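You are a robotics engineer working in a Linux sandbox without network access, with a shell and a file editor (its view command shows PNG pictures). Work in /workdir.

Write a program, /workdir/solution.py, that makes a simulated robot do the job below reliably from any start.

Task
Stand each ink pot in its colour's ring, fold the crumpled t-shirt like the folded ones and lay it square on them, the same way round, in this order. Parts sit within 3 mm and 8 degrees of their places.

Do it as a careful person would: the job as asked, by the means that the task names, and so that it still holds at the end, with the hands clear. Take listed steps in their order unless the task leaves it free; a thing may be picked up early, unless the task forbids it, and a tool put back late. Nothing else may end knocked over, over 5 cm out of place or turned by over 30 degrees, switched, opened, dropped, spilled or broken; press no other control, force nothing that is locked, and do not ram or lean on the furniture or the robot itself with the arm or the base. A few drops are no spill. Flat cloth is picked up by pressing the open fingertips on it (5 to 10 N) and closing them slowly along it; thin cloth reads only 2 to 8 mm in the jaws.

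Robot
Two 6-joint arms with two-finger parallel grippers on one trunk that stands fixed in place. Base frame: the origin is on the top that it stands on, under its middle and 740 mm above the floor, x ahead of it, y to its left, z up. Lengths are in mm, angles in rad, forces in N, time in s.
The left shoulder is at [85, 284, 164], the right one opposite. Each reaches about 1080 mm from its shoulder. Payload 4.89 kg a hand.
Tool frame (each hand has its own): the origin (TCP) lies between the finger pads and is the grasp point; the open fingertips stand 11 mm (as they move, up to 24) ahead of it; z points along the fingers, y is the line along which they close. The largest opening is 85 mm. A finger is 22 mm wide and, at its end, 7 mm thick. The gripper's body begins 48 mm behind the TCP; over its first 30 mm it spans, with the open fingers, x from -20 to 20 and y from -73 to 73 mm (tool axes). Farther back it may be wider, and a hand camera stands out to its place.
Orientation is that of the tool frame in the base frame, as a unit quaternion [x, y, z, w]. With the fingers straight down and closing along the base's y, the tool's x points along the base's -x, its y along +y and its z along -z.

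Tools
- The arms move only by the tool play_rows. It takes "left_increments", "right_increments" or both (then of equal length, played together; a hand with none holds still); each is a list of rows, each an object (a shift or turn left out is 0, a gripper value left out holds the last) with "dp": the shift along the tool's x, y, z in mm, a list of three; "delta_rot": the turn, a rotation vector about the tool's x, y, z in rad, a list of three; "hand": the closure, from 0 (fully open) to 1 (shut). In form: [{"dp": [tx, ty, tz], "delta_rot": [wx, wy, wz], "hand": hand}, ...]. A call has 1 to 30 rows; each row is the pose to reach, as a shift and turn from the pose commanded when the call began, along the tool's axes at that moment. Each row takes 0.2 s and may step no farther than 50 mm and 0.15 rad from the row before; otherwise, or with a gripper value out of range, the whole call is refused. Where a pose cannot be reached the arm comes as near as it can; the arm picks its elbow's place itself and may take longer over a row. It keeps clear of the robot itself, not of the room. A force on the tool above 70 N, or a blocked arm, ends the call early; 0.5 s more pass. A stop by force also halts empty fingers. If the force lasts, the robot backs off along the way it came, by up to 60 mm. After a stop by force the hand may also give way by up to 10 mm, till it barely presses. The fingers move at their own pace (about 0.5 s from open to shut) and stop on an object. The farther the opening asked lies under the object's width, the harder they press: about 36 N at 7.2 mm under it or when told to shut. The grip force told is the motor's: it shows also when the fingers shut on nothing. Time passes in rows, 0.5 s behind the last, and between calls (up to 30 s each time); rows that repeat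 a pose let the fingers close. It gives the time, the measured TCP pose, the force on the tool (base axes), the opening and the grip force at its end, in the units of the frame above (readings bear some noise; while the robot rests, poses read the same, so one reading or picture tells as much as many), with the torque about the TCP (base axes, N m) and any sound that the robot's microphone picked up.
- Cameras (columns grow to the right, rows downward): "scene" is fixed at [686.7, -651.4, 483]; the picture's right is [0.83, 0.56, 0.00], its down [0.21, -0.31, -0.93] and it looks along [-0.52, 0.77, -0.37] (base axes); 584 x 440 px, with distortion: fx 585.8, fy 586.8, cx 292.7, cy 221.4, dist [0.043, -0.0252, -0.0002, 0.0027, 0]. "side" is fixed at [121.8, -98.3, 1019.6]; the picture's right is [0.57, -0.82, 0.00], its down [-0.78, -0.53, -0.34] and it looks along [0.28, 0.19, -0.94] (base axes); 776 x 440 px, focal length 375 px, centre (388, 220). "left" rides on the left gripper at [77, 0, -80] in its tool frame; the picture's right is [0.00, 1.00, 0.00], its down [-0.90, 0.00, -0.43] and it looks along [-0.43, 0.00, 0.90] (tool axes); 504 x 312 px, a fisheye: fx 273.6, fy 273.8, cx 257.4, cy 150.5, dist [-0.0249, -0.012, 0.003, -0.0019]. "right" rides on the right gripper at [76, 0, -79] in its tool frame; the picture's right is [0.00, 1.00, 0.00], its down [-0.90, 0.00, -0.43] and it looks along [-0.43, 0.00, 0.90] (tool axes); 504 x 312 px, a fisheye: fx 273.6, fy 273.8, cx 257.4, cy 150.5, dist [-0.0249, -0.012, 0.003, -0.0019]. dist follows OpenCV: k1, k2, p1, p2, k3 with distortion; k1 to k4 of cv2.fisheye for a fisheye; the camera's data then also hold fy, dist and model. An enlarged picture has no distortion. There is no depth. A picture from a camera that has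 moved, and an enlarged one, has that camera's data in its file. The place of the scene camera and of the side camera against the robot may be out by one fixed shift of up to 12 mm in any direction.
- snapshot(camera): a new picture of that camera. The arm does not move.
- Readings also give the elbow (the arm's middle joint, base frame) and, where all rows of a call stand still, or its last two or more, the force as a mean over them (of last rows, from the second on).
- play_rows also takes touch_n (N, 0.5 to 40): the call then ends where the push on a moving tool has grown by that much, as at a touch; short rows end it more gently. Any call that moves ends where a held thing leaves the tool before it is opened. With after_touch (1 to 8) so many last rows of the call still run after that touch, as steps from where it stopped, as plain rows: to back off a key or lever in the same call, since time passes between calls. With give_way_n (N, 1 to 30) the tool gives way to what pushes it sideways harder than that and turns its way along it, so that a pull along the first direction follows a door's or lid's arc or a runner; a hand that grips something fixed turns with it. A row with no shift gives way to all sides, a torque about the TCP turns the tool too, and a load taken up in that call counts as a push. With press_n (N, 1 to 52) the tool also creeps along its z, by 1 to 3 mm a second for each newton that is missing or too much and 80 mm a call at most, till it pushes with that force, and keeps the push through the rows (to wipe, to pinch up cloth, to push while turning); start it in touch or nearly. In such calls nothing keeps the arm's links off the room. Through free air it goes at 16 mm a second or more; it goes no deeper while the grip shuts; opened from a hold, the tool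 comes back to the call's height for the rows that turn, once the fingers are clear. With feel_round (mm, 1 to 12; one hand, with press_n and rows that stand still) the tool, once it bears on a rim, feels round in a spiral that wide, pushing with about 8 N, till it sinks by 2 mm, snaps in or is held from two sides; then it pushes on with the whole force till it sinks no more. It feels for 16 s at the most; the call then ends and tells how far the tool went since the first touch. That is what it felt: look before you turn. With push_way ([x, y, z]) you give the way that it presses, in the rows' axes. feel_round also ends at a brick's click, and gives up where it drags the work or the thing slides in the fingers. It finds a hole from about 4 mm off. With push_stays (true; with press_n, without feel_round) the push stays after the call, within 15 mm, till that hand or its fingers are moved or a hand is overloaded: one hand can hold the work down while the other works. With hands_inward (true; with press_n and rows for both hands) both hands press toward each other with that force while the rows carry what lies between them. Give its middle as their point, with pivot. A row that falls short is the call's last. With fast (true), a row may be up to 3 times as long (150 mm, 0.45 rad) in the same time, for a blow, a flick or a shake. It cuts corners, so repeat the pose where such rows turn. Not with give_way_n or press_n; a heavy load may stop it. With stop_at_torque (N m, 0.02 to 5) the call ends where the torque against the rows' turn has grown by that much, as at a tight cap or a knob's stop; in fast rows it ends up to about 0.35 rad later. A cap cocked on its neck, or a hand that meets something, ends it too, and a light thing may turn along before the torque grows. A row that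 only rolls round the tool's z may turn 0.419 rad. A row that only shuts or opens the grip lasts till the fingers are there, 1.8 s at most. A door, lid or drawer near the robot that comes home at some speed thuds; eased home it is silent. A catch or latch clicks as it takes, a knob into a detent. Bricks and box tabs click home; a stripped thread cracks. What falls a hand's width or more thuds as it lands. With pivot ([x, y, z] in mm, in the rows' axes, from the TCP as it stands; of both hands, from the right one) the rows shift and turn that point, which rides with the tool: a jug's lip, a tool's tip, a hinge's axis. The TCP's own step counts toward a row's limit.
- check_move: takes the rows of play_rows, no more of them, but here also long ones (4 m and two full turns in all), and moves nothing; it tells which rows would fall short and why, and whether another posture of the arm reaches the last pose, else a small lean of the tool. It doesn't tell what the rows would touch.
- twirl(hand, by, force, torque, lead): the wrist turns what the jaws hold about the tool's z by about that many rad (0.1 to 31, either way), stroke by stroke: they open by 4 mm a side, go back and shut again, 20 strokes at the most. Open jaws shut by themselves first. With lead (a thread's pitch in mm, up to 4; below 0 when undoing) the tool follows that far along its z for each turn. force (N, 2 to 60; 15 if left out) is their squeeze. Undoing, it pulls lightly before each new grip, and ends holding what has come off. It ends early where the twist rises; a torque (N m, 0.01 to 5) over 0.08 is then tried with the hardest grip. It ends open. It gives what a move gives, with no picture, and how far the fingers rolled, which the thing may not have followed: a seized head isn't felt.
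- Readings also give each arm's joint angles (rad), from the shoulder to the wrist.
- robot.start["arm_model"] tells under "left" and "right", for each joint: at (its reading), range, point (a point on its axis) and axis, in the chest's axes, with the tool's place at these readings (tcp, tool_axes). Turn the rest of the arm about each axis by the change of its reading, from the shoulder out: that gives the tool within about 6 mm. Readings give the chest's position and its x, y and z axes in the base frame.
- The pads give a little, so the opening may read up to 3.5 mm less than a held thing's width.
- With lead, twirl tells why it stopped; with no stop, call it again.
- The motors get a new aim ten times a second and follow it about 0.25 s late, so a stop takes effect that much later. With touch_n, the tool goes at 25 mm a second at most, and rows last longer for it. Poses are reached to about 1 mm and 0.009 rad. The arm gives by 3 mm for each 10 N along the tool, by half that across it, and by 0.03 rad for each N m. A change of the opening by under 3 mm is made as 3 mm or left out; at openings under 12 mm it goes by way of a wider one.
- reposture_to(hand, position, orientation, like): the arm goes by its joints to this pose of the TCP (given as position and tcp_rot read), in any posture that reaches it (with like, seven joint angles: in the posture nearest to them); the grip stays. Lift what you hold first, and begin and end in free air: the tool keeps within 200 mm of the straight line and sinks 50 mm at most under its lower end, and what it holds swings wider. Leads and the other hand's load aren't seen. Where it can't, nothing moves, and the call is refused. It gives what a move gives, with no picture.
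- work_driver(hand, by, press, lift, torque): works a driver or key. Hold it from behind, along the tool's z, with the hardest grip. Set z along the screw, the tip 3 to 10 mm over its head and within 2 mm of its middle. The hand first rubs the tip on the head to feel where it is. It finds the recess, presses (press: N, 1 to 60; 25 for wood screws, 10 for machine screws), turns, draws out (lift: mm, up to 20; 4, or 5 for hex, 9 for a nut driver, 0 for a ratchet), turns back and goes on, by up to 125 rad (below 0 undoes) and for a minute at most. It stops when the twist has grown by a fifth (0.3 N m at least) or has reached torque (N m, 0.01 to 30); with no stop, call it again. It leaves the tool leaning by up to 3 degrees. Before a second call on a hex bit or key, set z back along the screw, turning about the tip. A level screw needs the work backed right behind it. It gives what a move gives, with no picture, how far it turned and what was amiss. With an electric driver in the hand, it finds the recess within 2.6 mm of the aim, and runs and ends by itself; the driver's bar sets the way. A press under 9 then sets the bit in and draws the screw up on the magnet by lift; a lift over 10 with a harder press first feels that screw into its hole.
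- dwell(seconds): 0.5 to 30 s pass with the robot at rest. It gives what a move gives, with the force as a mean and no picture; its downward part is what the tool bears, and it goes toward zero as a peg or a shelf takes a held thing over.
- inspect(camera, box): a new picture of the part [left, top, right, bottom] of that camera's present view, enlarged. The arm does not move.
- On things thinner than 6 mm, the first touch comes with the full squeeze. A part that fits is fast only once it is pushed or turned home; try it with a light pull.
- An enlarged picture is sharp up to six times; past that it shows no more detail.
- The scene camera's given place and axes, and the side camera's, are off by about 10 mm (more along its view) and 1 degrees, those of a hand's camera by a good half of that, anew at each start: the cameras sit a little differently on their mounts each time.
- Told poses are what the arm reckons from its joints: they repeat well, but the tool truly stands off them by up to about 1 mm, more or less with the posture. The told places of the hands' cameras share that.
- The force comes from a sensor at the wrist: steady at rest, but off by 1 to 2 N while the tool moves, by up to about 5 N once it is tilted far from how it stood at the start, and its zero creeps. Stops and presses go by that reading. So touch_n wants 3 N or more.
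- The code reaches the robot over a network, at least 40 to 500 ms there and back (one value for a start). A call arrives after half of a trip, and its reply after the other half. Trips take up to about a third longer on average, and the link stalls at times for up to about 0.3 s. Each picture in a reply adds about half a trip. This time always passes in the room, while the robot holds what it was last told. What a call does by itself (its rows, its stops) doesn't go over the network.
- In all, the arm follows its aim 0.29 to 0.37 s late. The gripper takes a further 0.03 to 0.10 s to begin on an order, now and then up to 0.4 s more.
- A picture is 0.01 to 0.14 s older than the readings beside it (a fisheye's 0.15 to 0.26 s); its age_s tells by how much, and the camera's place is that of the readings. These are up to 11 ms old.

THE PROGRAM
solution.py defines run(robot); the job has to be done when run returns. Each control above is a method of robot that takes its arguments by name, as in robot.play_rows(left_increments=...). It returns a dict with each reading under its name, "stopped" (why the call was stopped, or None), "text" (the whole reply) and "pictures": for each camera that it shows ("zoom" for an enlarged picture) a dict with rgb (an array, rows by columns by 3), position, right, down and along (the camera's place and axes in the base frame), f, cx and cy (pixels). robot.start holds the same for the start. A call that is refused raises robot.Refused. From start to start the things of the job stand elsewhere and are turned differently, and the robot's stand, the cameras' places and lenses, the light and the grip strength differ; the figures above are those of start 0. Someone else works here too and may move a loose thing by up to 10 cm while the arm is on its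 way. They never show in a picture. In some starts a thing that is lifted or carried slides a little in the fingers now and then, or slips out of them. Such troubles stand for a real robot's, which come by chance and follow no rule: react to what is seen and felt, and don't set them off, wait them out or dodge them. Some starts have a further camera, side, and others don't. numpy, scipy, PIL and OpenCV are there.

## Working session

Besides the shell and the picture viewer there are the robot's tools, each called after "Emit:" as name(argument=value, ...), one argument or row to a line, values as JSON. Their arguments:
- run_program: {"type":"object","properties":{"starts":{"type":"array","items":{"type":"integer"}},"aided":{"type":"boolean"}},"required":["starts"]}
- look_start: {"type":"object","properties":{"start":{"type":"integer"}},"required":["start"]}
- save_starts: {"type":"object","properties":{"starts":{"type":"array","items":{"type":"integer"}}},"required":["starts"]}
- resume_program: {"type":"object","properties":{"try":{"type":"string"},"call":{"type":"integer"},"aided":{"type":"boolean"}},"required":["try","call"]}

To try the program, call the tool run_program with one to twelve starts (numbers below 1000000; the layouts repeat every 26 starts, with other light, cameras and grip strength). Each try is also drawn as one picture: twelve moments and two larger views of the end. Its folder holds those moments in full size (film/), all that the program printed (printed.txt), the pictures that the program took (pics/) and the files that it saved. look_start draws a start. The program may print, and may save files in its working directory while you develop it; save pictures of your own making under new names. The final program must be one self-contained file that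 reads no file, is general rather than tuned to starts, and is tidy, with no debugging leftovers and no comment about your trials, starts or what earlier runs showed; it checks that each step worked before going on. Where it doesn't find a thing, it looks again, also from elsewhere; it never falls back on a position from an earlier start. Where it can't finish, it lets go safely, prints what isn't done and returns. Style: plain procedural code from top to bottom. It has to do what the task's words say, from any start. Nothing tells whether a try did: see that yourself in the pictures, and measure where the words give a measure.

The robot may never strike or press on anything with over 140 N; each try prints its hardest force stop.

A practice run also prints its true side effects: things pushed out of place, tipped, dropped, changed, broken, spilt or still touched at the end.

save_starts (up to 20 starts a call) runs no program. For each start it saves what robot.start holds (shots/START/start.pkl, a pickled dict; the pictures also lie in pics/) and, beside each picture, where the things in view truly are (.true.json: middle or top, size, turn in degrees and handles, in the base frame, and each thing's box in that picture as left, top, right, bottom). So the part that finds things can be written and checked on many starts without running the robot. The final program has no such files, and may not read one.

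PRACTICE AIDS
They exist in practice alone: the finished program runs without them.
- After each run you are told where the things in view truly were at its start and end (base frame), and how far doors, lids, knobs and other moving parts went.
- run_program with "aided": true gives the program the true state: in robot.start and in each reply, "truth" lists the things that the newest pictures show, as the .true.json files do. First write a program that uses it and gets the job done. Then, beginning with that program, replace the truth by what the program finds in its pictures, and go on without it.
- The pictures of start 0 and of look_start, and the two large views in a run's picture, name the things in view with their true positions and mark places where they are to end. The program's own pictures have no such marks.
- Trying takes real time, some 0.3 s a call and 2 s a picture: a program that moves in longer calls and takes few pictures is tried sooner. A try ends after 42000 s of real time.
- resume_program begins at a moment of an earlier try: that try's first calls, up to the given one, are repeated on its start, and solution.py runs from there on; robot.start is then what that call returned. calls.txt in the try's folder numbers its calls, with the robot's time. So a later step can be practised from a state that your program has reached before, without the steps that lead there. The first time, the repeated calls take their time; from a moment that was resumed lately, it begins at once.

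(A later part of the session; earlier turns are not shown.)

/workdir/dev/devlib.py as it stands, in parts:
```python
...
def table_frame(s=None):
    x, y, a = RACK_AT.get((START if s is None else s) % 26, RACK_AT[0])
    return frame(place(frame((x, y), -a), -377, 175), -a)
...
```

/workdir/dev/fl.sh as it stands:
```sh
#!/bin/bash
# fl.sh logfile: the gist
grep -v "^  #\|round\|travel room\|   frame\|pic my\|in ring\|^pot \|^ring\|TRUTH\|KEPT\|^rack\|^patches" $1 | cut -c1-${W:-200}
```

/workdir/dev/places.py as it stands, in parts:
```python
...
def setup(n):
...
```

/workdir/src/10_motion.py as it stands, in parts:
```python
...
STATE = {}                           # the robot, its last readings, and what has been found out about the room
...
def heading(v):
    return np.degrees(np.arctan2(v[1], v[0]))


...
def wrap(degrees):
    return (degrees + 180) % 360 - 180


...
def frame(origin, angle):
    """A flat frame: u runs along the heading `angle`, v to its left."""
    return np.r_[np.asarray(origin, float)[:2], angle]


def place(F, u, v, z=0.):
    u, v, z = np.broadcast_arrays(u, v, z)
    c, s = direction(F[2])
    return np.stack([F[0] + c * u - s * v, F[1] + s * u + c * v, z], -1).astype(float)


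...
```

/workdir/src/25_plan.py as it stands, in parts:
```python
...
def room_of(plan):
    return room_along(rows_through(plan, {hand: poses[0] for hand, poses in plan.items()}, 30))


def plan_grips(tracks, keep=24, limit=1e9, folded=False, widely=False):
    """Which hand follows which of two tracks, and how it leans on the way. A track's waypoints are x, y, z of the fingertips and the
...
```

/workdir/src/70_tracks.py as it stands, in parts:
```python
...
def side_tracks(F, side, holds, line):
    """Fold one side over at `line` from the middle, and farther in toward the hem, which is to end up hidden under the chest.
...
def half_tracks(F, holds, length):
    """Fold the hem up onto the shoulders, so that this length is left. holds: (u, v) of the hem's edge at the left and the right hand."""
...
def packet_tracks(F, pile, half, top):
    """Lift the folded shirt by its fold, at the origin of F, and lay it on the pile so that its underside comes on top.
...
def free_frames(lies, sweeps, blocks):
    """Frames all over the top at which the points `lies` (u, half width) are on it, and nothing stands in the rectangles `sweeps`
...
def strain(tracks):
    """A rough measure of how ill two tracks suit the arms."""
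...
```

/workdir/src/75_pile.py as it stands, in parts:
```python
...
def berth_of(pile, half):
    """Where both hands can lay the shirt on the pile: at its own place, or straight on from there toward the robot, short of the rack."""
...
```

View /workdir/view/a.png

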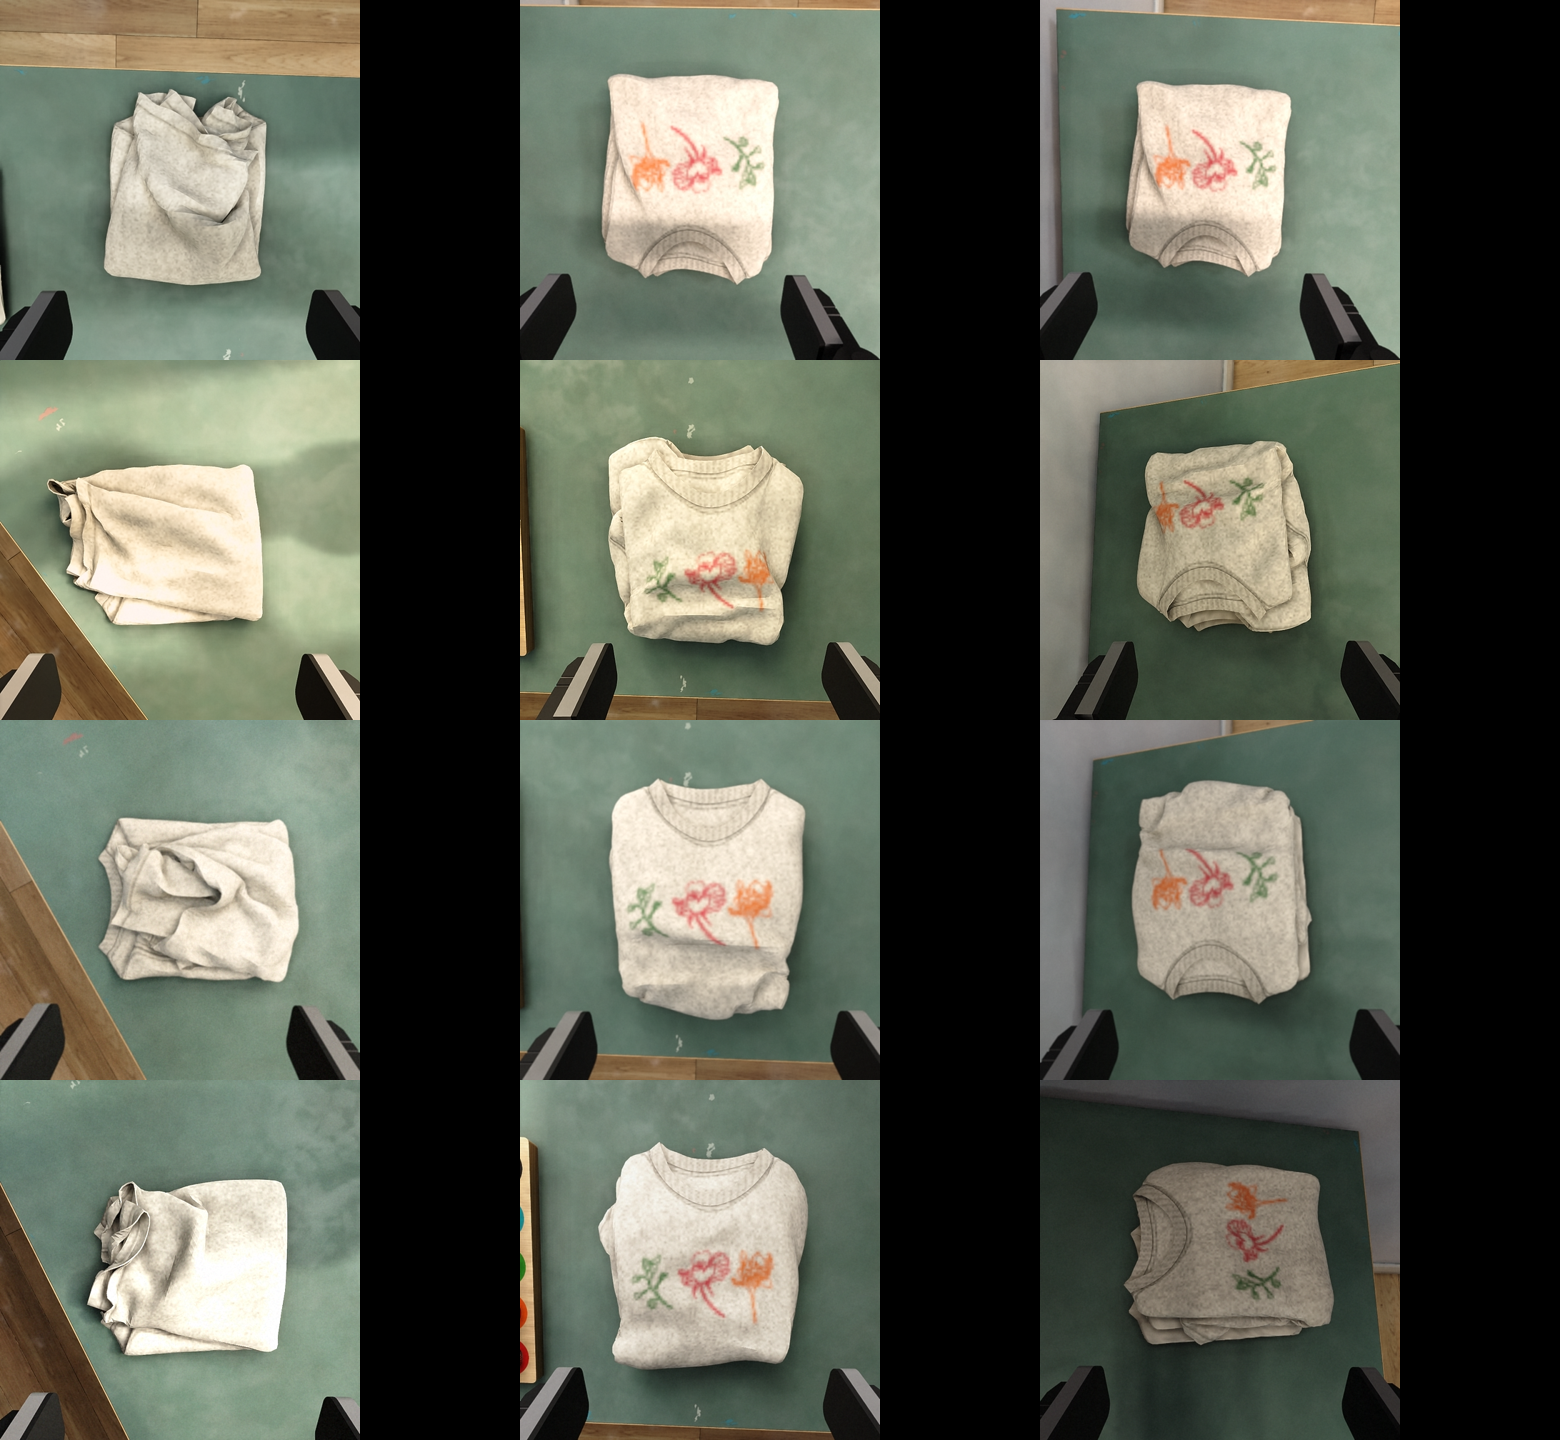

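```bash
cd /workdir; for s in 327 333 324; do echo == $s; W=230 dev/fl.sh runs/049_start$s/log.txt | sed -n '/^sleeves/,/^end/p' | grep -vE "^look|piles|sliding|FETCHED|^pile|moved"; done; python3 - <<'EOF'
from PIL import Image
import glob
rows=[]
for s in (327,333,324,314,328):
    d=f'runs/049_start{s}/my/'
    f=[x for x in sorted(glob.glob(d+'*.png')) if any(k in x for k in ('_flat','_swung','_side','_half')) and x.replace('.png','_o.jpg') in glob.glob(d+'*_o.jpg')]
    rows.append([Image.open(x).convert('RGB') for x in f]); print([x[-12:] for x in f])
W,H=300,300
im=Image.new('RGB',(6*W,5*H))
for i,r in enumerate(rows):
    for j,x in enumerate(r[-6:]):
        x.thumbnail((W,H)); im.paste(x,(j*W,i*H))
im.save('view/a.png')
EOF
```

```text
== 327
sleeves [[863.4, 557.6, 259.5], [794.7, 346.2, 43.5]] [1265.4, 1061.5]
plan 0.0 {'left': [[795, 346, 24, 0, 0], [691, 238, 32, 0, 0]], 'right': [[428, -729, 154, 0, 0], [428, -729, 154, 0, 0]]}
sleeves [[839.3, 568.3, -81.6], [683.3, 218.5, -12.5]] [1258.5, 892.3]
BEST [1999.6, [295.0, 20.0, -70.0]] of 159
BEST [538.2, [310.0, 20.0, -60.0]] of 836
plan 114.9 {'left': [[839, 568, 24, 0, 0], [537, 32, 37, 20, -35]], 'right': [[683, 219, 24, 0, 0], [205, -179, 33, -25, -14]]}
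plan 316.2 {'left': [[390, 230, 26, -9, -5], [363, 246, 39, -14, 11]], 'right': [[159, 103, 27, -17, -9], [110, 148, 37, -26, 21]]}
frame [336.6, -192.6, -74.5] hem -429.6 tips [[1.6, 51.8], [-1.5, -53.7]] edges [[-137.6, 146.3], [-184.6, 198.2], [-161.8, 164.0], [-159.5, 161.5], [-159.9, 156.4]]
   flat? hem -429.6 edges [[-160.3, -158.5, -158.7, -159.7, -160.9, -161.4, -161.8], [155.9, 157.4, 159.8, 161.3, 161.9, 163.0, 163.6]] printed 0.0
holds [[-417.0, 154.7], [-110.0, 198.3]]
plan 70.0 {'left': [[362, 243, 26, -3, 10], [255, 210, 41, -32, 9]], 'right': [[485, -37, 24, 0, 0], [308, -86, 42, 0, 0]]}
frame [346.4, -186.3, -74.3] hem -440.5 tips [[0.0, 53.4], [-0.0, -51.7]] edges [[-146.2, 85.9], [-188.9, 87.0], [-162.8, 86.9], [-160.6, 83.6], [-159.2, 74.1]]
holds [[-405.8, 157.8], [-110.0, 194.3]]
plan 559.9 {'left': [[115, 163, 25, -40, 7], [240, 204, 42, -41, -8]], 'right': [[141, -121, 27, 5, -19], [311, -78, 44, 3, -10]]}
      why left 9 {'wall2': [10, 0, [115.0, 163.0, 25.0]]}
frame [324.0, -184.5, -79.1] hem -429.4 tips [[2.3, 52.2], [-2.3, -54.3]] edges [[-90.5, 87.2], [-84.6, 88.1], [-82.9, 85.6], [-73.9, 77.6], [-65.7, 62.3]]
frame [324.0, -184.5, -79.1] hem -429.9 tips [[2.0, 53.1], [-2.0, -53.4]] edges [[-89.7, 88.0], [-84.2, 88.5], [-83.1, 85.4], [-74.6, 76.9], [-67.0, 61.0]]
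juts 7.6 [43.7, -50.8]
plan 828.3 {'left': [[300, 238, 25, -30, -6], [382, -161, 48, -36, -36]], 'right': [[201, 202, 24, -8, 6], [275, -176, 51, -8, -12]]}
      why left 19 {'wall2': [11, 18, [382.0, -161.0, 48.0]]}
      why arms 16.8 0
packet [-211.1, -88.9] [25.2, 95.0]
plan 202.7 {'left': [[374, 30, 28, -33, -24], [844, 367, 98, 0, 0]], 'right': [[222, -20, 27, 0, 0], [740, 256, 100, 13, 14]]}
end [-113.7, -102.4] [109.0, 105.4] [108.1, 89.6]
== 333
sleeves [[812.3, 619.1, 259.5], [743.4, 405.6, 45.0]] [1282.8, 1071.7]
plan 0.0 {'left': [[743, 406, 24, 0, 0], [645, 287, 32, 0, 0]], 'right': [[428, -729, 154, 0, 0], [428, -729, 154, 0, 0]]}
sleeves [[785.8, 633.3, -75.5], [647.4, 270.2, -12.5]] [1279.1, 906.3]
BEST [1622.5, [280.0, 5.0, -70.0]] of 170
BEST [413.8, [310.0, 5.0, -60.0]] of 868
plan 90.4 {'left': [[786, 633, 24, 0, 0], [547, 13, 38, -3, -24]], 'right': [[647, 266, 26, 2, 10], [205, -194, 33, -25, -14]]}
plan 211.4 {'left': [[380, 183, 24, 0, 0], [350, 238, 40, -18, -7]], 'right': [[150, 61, 26, -9, -5], [95, 133, 37, -26, 21]]}
frame [334.1, -163.4, -70.2] hem -387.0 tips [[-2.3, 53.3], [2.2, -51.9]] edges [[-147.1, 165.6], [-184.5, 187.0], [-157.3, 156.3], [-147.1, 147.1], [-126.3, 135.5]]
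   flat? hem -387.0 edges [[-145.6, -146.8, -147.1, -149.2, -152.8, -157.3, -175.6], [150.1, 147.0, 148.1, 152.1, 153.7, 156.4, 157.0]] printed 0.0
plan 334.5 {'left': [[343, 242, 27, -18, -6], [350, 238, 40, -18, -7]], 'right': [[113, 156, 25, -40, 1], [97, 135, 39, -29, 15]]}
frame [372.6, -184.5, -66.7] hem -428.0 tips [[1.1, 53.1], [-0.9, -50.2]] edges [[-127.3, 143.5], [-185.2, 187.9], [-158.7, 151.9], [-151.7, 146.1], [-144.8, 149.7]]
   flat? hem -428.0 edges [[-144.7, -145.5, -147.9, -152.7, -155.9, -157.5, -158.4], [157.3, 148.0, 146.5, 146.3, 149.4, 153.7, 153.8]] printed 0.0
holds [[-397.1, 144.9], [-110.0, 186.7]]
plan 49.2 {'left': [[339, 224, 27, -8, 18], [256, 194, 40, -30, -3]], 'right': [[488, -15, 24, 0, 0], [342, -78, 42, 0, 0]]}
frame [374.5, -179.5, -68.5] hem -433.2 tips [[-0.8, 53.7], [0.9, -50.8]] edges [[-145.6, 93.6], [-194.5, 91.0], [-165.8, 93.7], [-161.7, 99.3], [-154.1, 87.9]]
holds [[-408.0, 152.5], [-110.0, 199.0]]
plan 925.8 {'left': [[113, 148, 25, -40, 2], [221, 197, 42, -40, -12]], 'right': [[159, -137, 27, 7, -18], [330, -74, 44, 4, -9]]}
      why left 10 {'wall2': [17, 0, [113.0, 148.0, 25.0]]}
frame [358.9, -182.3, -72.7] hem -430.8 tips [[1.3, 51.6], [-1.0, -53.7]] edges [[-99.3, 91.8], [-93.7, 88.9], [-91.7, 89.4], [-87.0, 91.9], [-75.9, 78.7]]
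frame [358.9, -182.4, -72.7] hem -431.2 tips [[0.6, 52.8], [-0.6, -52.5]] edges [[-98.1, 92.7], [-93.5, 88.6], [-92.2, 88.5], [-88.9, 90.0], [-78.3, 76.9]]
juts 3.4 [34.1, -57.2]
plan 367.9 {'left': [[283, 231, 23, -38, -12], [402, -147, 48, -31, -40]], 'right': [[186, 193, 24, -9, -3], [304, -183, 54, -9, -3]]}
      why left 17 {'wall2': [19, 16, [402.0, -147.0, 48.0]]}
      why arms 18.6 0
packet [-253.3, -98.4] [-16.6, 90.8]
plan 97.5 {'left': [[369, 61, 29, -28, -10], [849, 366, 98, 0, 0]], 'right': [[218, 6, 29, 9, 3], [746, 254, 100, 13, 14]]}
end [-129.0, -100.7] [117.8, 98.4] [109.6, 90.0]
== 324
sleeves [[893.2, 650.8, 246.3], [775.3, 461.6, 30.3]] [1356.8, 1135.3]
plan 0.0 {'left': [[775, 462, 24, 0, 0], [672, 335, 32, 0, 0]], 'right': [[428, -729, 154, 0, 0], [428, -729, 154, 0, 0]]}
sleeves [[850.7, 673.6, -83.7], [669.2, 329.5, -33.1]] [1349.5, 965.9]
BEST [1262.7, [325.0, 65.0, -70.0]] of 404
BEST [286.8, [370.0, 20.0, -50.0]] of 1376
plan 96.1 {'left': [[851, 674, 24, 0, 0], [600, 62, 38, 6, -8]], 'right': [[665, 323, 27, 11, 16], [296, -198, 35, -11, -9]]}
plan 88.9 {'left': [[389, 177, 24, 0, 0], [389, 289, 37, -5, 14]], 'right': [[208, 13, 24, 0, 0], [140, 193, 37, -26, 21]]}
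frame [409.0, -116.7, -67.4] hem -425.2 tips [[-2.1, 51.0], [2.3, -49.6]] edges [[-151.6, 158.4], [-192.8, 198.0], [-161.9, 162.6], [-161.6, 160.7], [-152.5, 156.9]]
   flat? hem -425.2 edges [[-152.9, -158.1, -160.9, -161.6, -162.1, -162.6, -162.1], [156.9, 155.9, 158.6, 161.4, 162.1, 162.0, 162.9]] printed 0.0
holds [[-399.5, 157.1], [-110.0, 197.8]]
plan 102.9 {'left': [[389, 303, 26, -4, 9], [284, 260, 40, -30, -3]], 'right': [[536, 56, 24, 0, 0], [370, -14, 42, 0, 0]]}
frame [413.5, -121.0, -68.5] hem -436.8 tips [[-0.1, 51.7], [0.1, -50.4]] edges [[-147.5, 92.3], [-196.8, 92.6], [-162.8, 93.2], [-162.1, 92.5], [-154.7, 82.1]]
holds [[-410.7, 158.5], [-110.0, 196.4]]
plan 314.2 {'left': [[144, 201, 25, -37, 16], [263, 256, 43, -33, -2]], 'right': [[204, -85, 24, 0, 0], [369, -20, 42, 0, 0]]}
      why left 10 {'wall2': [17, 0, [144.0, 201.0, 25.0]]}
frame [410.4, -119.7, -69.9] hem -434.1 tips [[0.9, 51.5], [-0.9, -52.4]] edges [[-89.2, 94.5], [-87.4, 92.0], [-89.0, 91.8], [-89.0, 89.0], [-85.2, 76.5]]
frame [410.4, -119.7, -69.9] hem -433.6 tips [[0.8, 51.5], [-0.8, -52.4]] edges [[-89.1, 94.5], [-87.4, 92.0], [-89.1, 91.7], [-89.1, 88.9], [-85.4, 76.3]]
juts 1.2 [58.3, -70.2]
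plan 415.7 {'left': [[333, 298, 25, -28, -10], [472, -77, 50, -23, -39]], 'right': [[215, 221, 24, -9, -3], [326, -106, 53, 14, -11]]}
      why arms 12.7 0
packet [-227.2, -95.4] [0.5, 103.6]
plan 71.5 {'left': [[416, 101, 29, -18, -6], [856, 387, 98, 0, 0]], 'right': [[268, 49, 29, 9, 3], [750, 272, 100, 20, 22]]}
end [-115.7, -108.6] [114.2, 104.3] [109.5, 90.1]
['34_swung.png', '036_flat.png', '041_side.png', '043_side.png', '046_half.png']
['34_swung.png', '036_flat.png', '038_flat.png', '043_side.png', '045_side.png', '048_half.png']
['34_swung.png', '036_flat.png', '041_side.png', '043_side.png', '046_half.png']
['34_swung.png', '036_flat.png', '038_flat.png']
['33_swung.png', '035_flat.png', '040_side.png']
```

View /workdir/view/a.png

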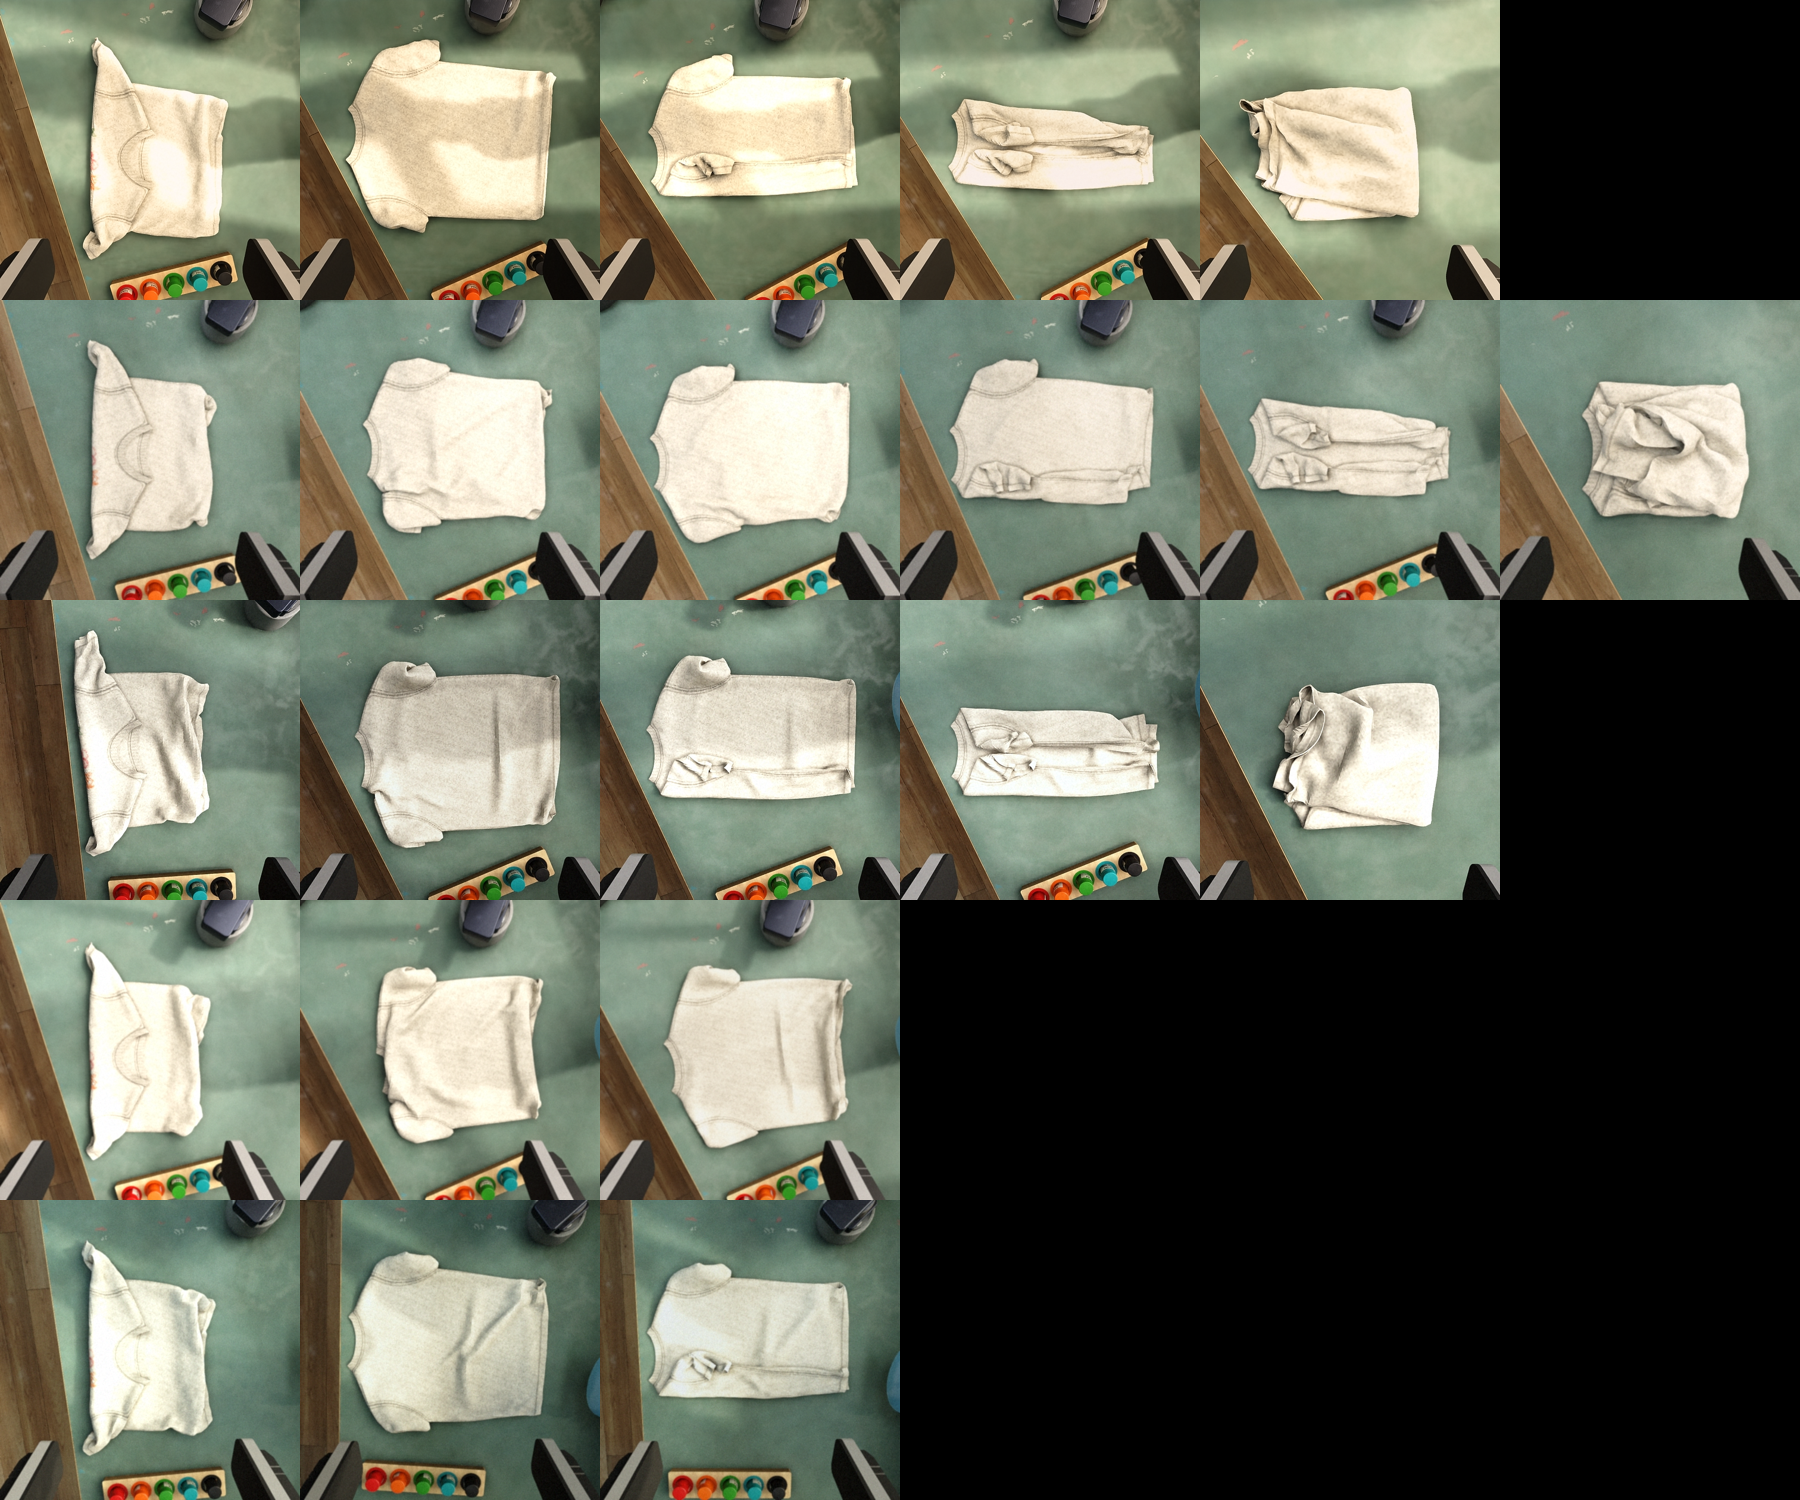

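```bash
cd /workdir; cat > /tmp/p3.py <<'EOF'
__name__='x'; exec(open('/workdir/dev/places.py').read()); os.environ['QUIET']='1'
def desc(tr,F):
    c,plan=plan_grips(tr,12)
    if plan is None: return 9999,None
    ax=tr[0][0][3]
    d=[(int(abs(wrap(2*(heading(v[0][1][:,1])-ax))/2)),int(np.degrees(np.arccos(-v[0][1][2,2]))),int(np.degrees(np.arccos(-v[-1][1][2,2])))) for h,v in sorted(plan.items())]
    return int(c),(int(room_of(plan)),d)
n=int(sys.argv[1]); pinches,home,half=setup(n); T=table_frame(n); berth=berth_of(home,half)
STATE['blocks']=blocks=[STATE['blocks'][0],(berth,half,42.)]
end=215
fr=free_frames([(-end,91),(end-60,91),(end,60)],[(-end-15,end+30,100)],blocks)
res=[]
t0=time.time()
for cost,F in fr:
    if int(F[0]-100)%30 or int(F[1]+400)%30 or cost>150: continue
    Fc=frame(place(F,215,0),F[2]); tr=half_tracks(Fc,[(-432,66),(-432,-66)],222)
    res.append((strain(tr)+20*cost,cost,F,tr))
print(len(fr),len(res)); res.sort(key=lambda r:r[0]); out=[]
for s,cost,F,tr in res[:int(sys.argv[2])]:
    c,d=desc(tr,F); out.append((c,cost,F,d))
out.sort(key=lambda r:r[0]); seen={}
for c,cost,F,d in out:
    if seen.get(F[2],0)>=2 or c>600: continue
    seen[F[2]]=seen.get(F[2],0)+1
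    Fc=frame(place(F,215,0),F[2])
    print(F,'margin',int(cost),'half',c,d,'side-1',desc(side_tracks(Fc,-1,[(-406,160),(-110,198)],91),F),'packet',desc(packet_tracks(F,berth,half,42.),F)[0],flush=True)
print(time.time()-t0)
EOF
export OMP_NUM_THREADS=1; python3 /tmp/p3.py 2 500
```

```text
6188 1226/tmp/p3.py:6: RuntimeWarning: invalid value encountered in arccos
  d=[(int(abs(wrap(2*(heading(v[0][1][:,1])-ax))/2)),int(np.degrees(np.arccos(-v[0][1][2,2]))),int(np.degrees(np.arccos(-v[-1][1][2,2])))) for h,v in sorted(plan.items())]
Traceback (most recent call last):
  File "/tmp/p3.py", line 20, in <module>
    c,d=desc(tr,F); out.append((c,cost,F,d))
        ~~~~^^^^^^
  File "/tmp/p3.py", line 6, in desc
    d=[(int(abs(wrap(2*(heading(v[0][1][:,1])-ax))/2)),int(np.degrees(np.arccos(-v[0][1][2,2]))),int(np.degrees(np.arccos(-v[-1][1][2,2])))) for h,v in sorted(plan.items())]
                                                                                                 ~~~^^^^^^^^^^^^^^^^^^^^^^^^^^^^^^^^^^^^^^^
ValueError: cannot convert float NaN to integer
```

```bash
cd /workdir; sed -i 's/np.arccos(-v\[0\]\[1\]\[2,2\])/np.arccos(min(1,-v[0][1][2,2]))/; s/np.arccos(-v\[-1\]\[1\]\[2,2\])/np.arccos(min(1,-v[-1][1][2,2]))/' /tmp/p3.py; export OMP_NUM_THREADS=1; python3 /tmp/p3.py 2 700
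```

```text
6188 1226
[370. 110. 140.] margin 77 half 62 (27, [(0, 20, 35), (0, 9, 31)]) side-1 (47, (28, [(0, 0, 24), (0, 32, 10)])) packet 6288
[370. 110. 130.] margin 72 half 66 (27, [(0, 20, 35), (0, 9, 31)]) side-1 (54, (25, [(0, 20, 24), (0, 9, 9)])) packet 5729
[340.  80. 140.] margin 72 half 74 (27, [(0, 20, 42), (0, 9, 29)]) side-1 (139, (21, [(0, 9, 35), (0, 32, 10)])) packet 6518
[340.  80. 130.] margin 72 half 79 (27, [(0, 31, 35), (0, 0, 31)]) side-1 (161, (18, [(0, 9, 31), (0, 0, 0)])) packet 7827
[340. 110. 150.] margin 119 half 87 (30, [(0, 10, 52), (0, 20, 31)]) side-1 (177, (18, [(0, 20, 35), (0, 9, 9)])) packet 5637
[310.  80. 150.] margin 5 half 125 (27, [(20, 20, 52), (0, 10, 31)]) side-1 (195, (18, [(0, 31, 42), (0, 9, 9)])) packet 5500
[340. 110. 110.] margin 69 half 181 (20, [(0, 31, 35), (0, 0, 35)]) side-1 (123, (19, [(0, 9, 17), (0, 0, 0)])) packet 6558
[310.  80. 160.] margin 30 half 182 (30, [(20, 9, 52), (0, 20, 31)]) side-1 (187, (18, [(0, 10, 17), (0, 0, 10)])) packet 9999
[340. 110. 120.] margin 5 half 183 (20, [(0, 31, 42), (0, 0, 31)]) side-1 (104, (21, [(0, 9, 24), (0, 0, 0)])) packet 6202
[310.  80. 110.] margin 12 half 206 (23, [(20, 45, 42), (0, 0, 31)]) side-1 (161, (18, [(0, 9, 31), (0, 0, 0)])) packet 6045
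[310.  80. 120.] margin 5 half 210 (20, [(0, 31, 42), (0, 0, 31)]) side-1 (161, (18, [(0, 9, 31), (0, 0, 0)])) packet 7124
[280. 110. 160.] margin 2 half 233 (27, [(45, 9, 52), (0, 10, 31)]) side-1 (225, (18, [(0, 45, 46), (0, 10, 10)])) packet 9999
[310. 110. 100.] margin 38 half 249 (21, [(20, 45, 35), (0, 0, 35)]) side-1 (160, (18, [(0, 9, 29), (0, 0, 0)])) packet 5493
[310. 170. 100.] margin 129 half 281 (19, [(20, 45, 46), (0, 0, 42)]) side-1 (61, (27, [(0, 31, 35), (0, 0, 0)])) packet 1793
[280. 200.  90.] margin 33 half 302 (19, [(20, 45, 42), (0, 0, 35)]) side-1 (36, (28, [(0, 20, 35), (0, 0, 0)])) packet 1811
[280. 170.  90.] margin 33 half 314 (20, [(20, 45, 45), (0, 0, 52)]) side-1 (161, (18, [(0, 9, 29), (0, 0, 0)])) packet 1470
[310.  50. -30.] margin 81 half 381 (17, [(45, 45, 24), (0, 10, 0)]) side-1 (1053, (0, [(65, 45, 46), (0, 0, 0)])) packet 41
[310. 170. -80.] margin 129 half 385 (12, [(0, 45, 42), (0, 19, 14)]) side-1 (9999, None) packet 58
[340.  80. -40.] margin 50 half 386 (14, [(0, 45, 24), (0, 20, 9)]) side-1 (473, (12, [(45, 45, 45), (0, 0, 0)])) packet 39
[340.  80. -30.] margin 81 half 389 (17, [(20, 45, 20), (0, 10, 10)]) side-1 (551, (10, [(45, 45, 58), (0, 0, 0)])) packet 37
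[280.  20. -40.] margin 50 half 389 (16, [(45, 45, 42), (0, 9, 0)]) side-1 (9999, None) packet 68
[280.  20. -70.] margin 56 half 392 (17, [(20, 45, 52), (0, 20, 10)]) side-1 (477, (14, [(65, 45, 46), (0, 20, 10)])) packet 142
[280. 170. -90.] margin 33 half 450 (12, [(0, 45, 42), (0, 20, 15)]) side-1 (9999, None) packet 85
[250. -10. -50.] margin 62 half 457 (15, [(20, 45, 62), (0, 10, 9)]) side-1 (9999, None) packet 128
[310.  80. -20.] margin 16 half 477 (16, [(65, 45, 17), (0, 10, 10)]) side-1 (941, (0, [(45, 45, 58), (0, 0, 0)])) packet 41
[310.  20. -90.] margin 33 half 481 (13, [(20, 20, 52), (0, 0, 20)]) side-1 (602, (8, [(45, 45, 24), (0, 9, 0)])) packet 211
[ 280.  290. -110.] margin 86 half 484 (15, [(0, 20, 52), (20, 45, 24)]) side-1 (1040, (5, [(65, 31, 9), (20, 31, 24)])) packet 734
[250. 170.  80.] margin 4 half 485 (12, [(20, 45, 35), (0, 0, 35)]) side-1 (161, (18, [(0, 9, 31), (0, 0, 0)])) packet 978
[280.  20. -80.] margin 7 half 486 (13, [(20, 45, 62), (0, 20, 20)]) side-1 (1036, (-1, [(45, 45, 35), (0, 20, 10)])) packet 178
[250. -10. -70.] margin 56 half 531 (15, [(20, 45, 62), (0, 20, 20)]) side-1 (1007, (1, [(65, 45, 46), (0, 31, 17)])) packet 176
[310. -10.  10.] margin 108 half 551 (11, [(65, 45, 9), (0, 9, 9)]) side-1 (402, (14, [(20, 45, 35), (0, 31, 9)])) packet 143
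[250. 140.  80.] margin 23 half 566 (9, [(20, 45, 35), (0, 0, 35)]) side-1 (76, (23, [(0, 20, 31), (0, 0, 0)])) packet 749
[ 310.   20. -100.] margin 136 half 568 (12, [(19, 9, 62), (0, 9, 17)]) side-1 (417, (16, [(45, 45, 17), (0, 0, 0)])) packet 252
[280.  20. -50.] margin 50 half 570 (15, [(20, 45, 52), (0, 0, 0)]) side-1 (927, (5, [(65, 45, 58), (0, 31, 9)])) packet 71
[ 250.  260. -120.] margin 70 half 581 (14, [(20, 9, 62), (0, 31, 24)]) side-1 (1296, (-9, [(45, 45, 9), (0, 20, 31)])) packet 985
142.54821944236755
```

```bash
cd /workdir; ls runs/049_start333 runs/049_start333/film; python3 - <<'EOF'
from PIL import Image
import glob
rows=[]
for s in (327,333,324):
    d=f'runs/049_start{s}/my/'
    f=[sorted(glob.glob(d+'*_end.png'))[-1]]+sorted(glob.glob(d+'*_return.png'))[-2:]
    rows.append([Image.open(x).convert('RGB') for x in f])
W,H=560,520
im=Image.new('RGB',(3*W,3*H))
for i,r in enumerate(rows):
    for j,x in enumerate(r):
        w,h=x.size; x=x.crop((int(w*.12),int(h*.1),int(w*.88),int(h*.88))).resize((W,H)); im.paste(x,(j*W,i*H))
im.save('view/a.png')
EOF
grep -n -A14 "plan 654" runs/049_start314/log.txt | cut -c1-700
```

```text
runs/049_start333:
calls.txt
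film
film.png
keep153.pkl
keep161.pkl
keep79.pkl
keep87.pkl
log.txt
my
pics
printed.txt
short187.pkl
solution.py

runs/049_start333/film:
00_0s.png
01_38s.png
02_60s.png
03_86s.png
04_105s.png
05_136s.png
06_164s.png
07_232s.png
08_274s.png
09_347s.png
10_410s.png
11_487s.png
384:plan 654.1 {'left': [[343, 268, 27, -19, -1], [346, 244, 39, -10, 15]], 'right': [[99, 164, 25, -40, -2], [97, 150, 39, -29, 15]]}
385-      why arms 19.9 0
386-   travel room 4.4
387-      why arms 4.4 8
388-  #116 t=344.7 real=1082 rows=10  l:[355, 281, 106] e=34 F=[0.2, 0.0, 0.5]  w=34.0 r:[112, 155, 123] e=50 F=[0.4, 0.1, -0.3]  w=33.7  
389-  TEXT time_s: 344.7 | left_position: [355.1, 280.7, 106.5] | left_tcp_rot: [-0.027, 0.986, 0.002, -0.163] | left_force: [0.2, 0.0, 0.5] | left_torque: [0.0, 0.01, -0.06] | left_width: 34.0 | left_finger_force: 0.2 | left ...  | right_elbow: [154.1, -261.0, 547.0] | right hand out of reach, approached as far as the arm can: row 9 (row 9: the arm would meet the other arm; short by 7.0 mm and 0.017 rad) | left joints allow a turn about the tool's z of: [2.967, -2.967] | right joints allow a turn about the tool's z of: [2.269, -3.84] | chest position: [0.1, 0.1, 164.0] | chest axes: [[1.0, 0.0, 0.0], [0.0, 1.0, 0.0], [0.0, 0.0, 1.0]]
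390-   travel room -3.1
391-      why left 3 {'wall2': [18, 0, [352.0, 277.0, 140.0]]}
392-      why arms -3.1 0
393-GAVE UP the arms have no room to get where they have to
394-  #117 t=346.6 real=1083 rows=1  l:[355, 281, 106] e=0 F=[0.4, -0.2, 0.5]  w=59.9 r:[112, 155, 123] e=1 F=[0.4, -0.1, 0.2]  w=59.6  
395-  #118 t=348.0 real=1085 rows=1  l:[355, 281, 124] e=1 F=[0.1, -0.4, 0.0]  w=59.9 r:[112, 155, 125] e=0 F=[0.2, 0.4, -0.5]  w=59.6  
```

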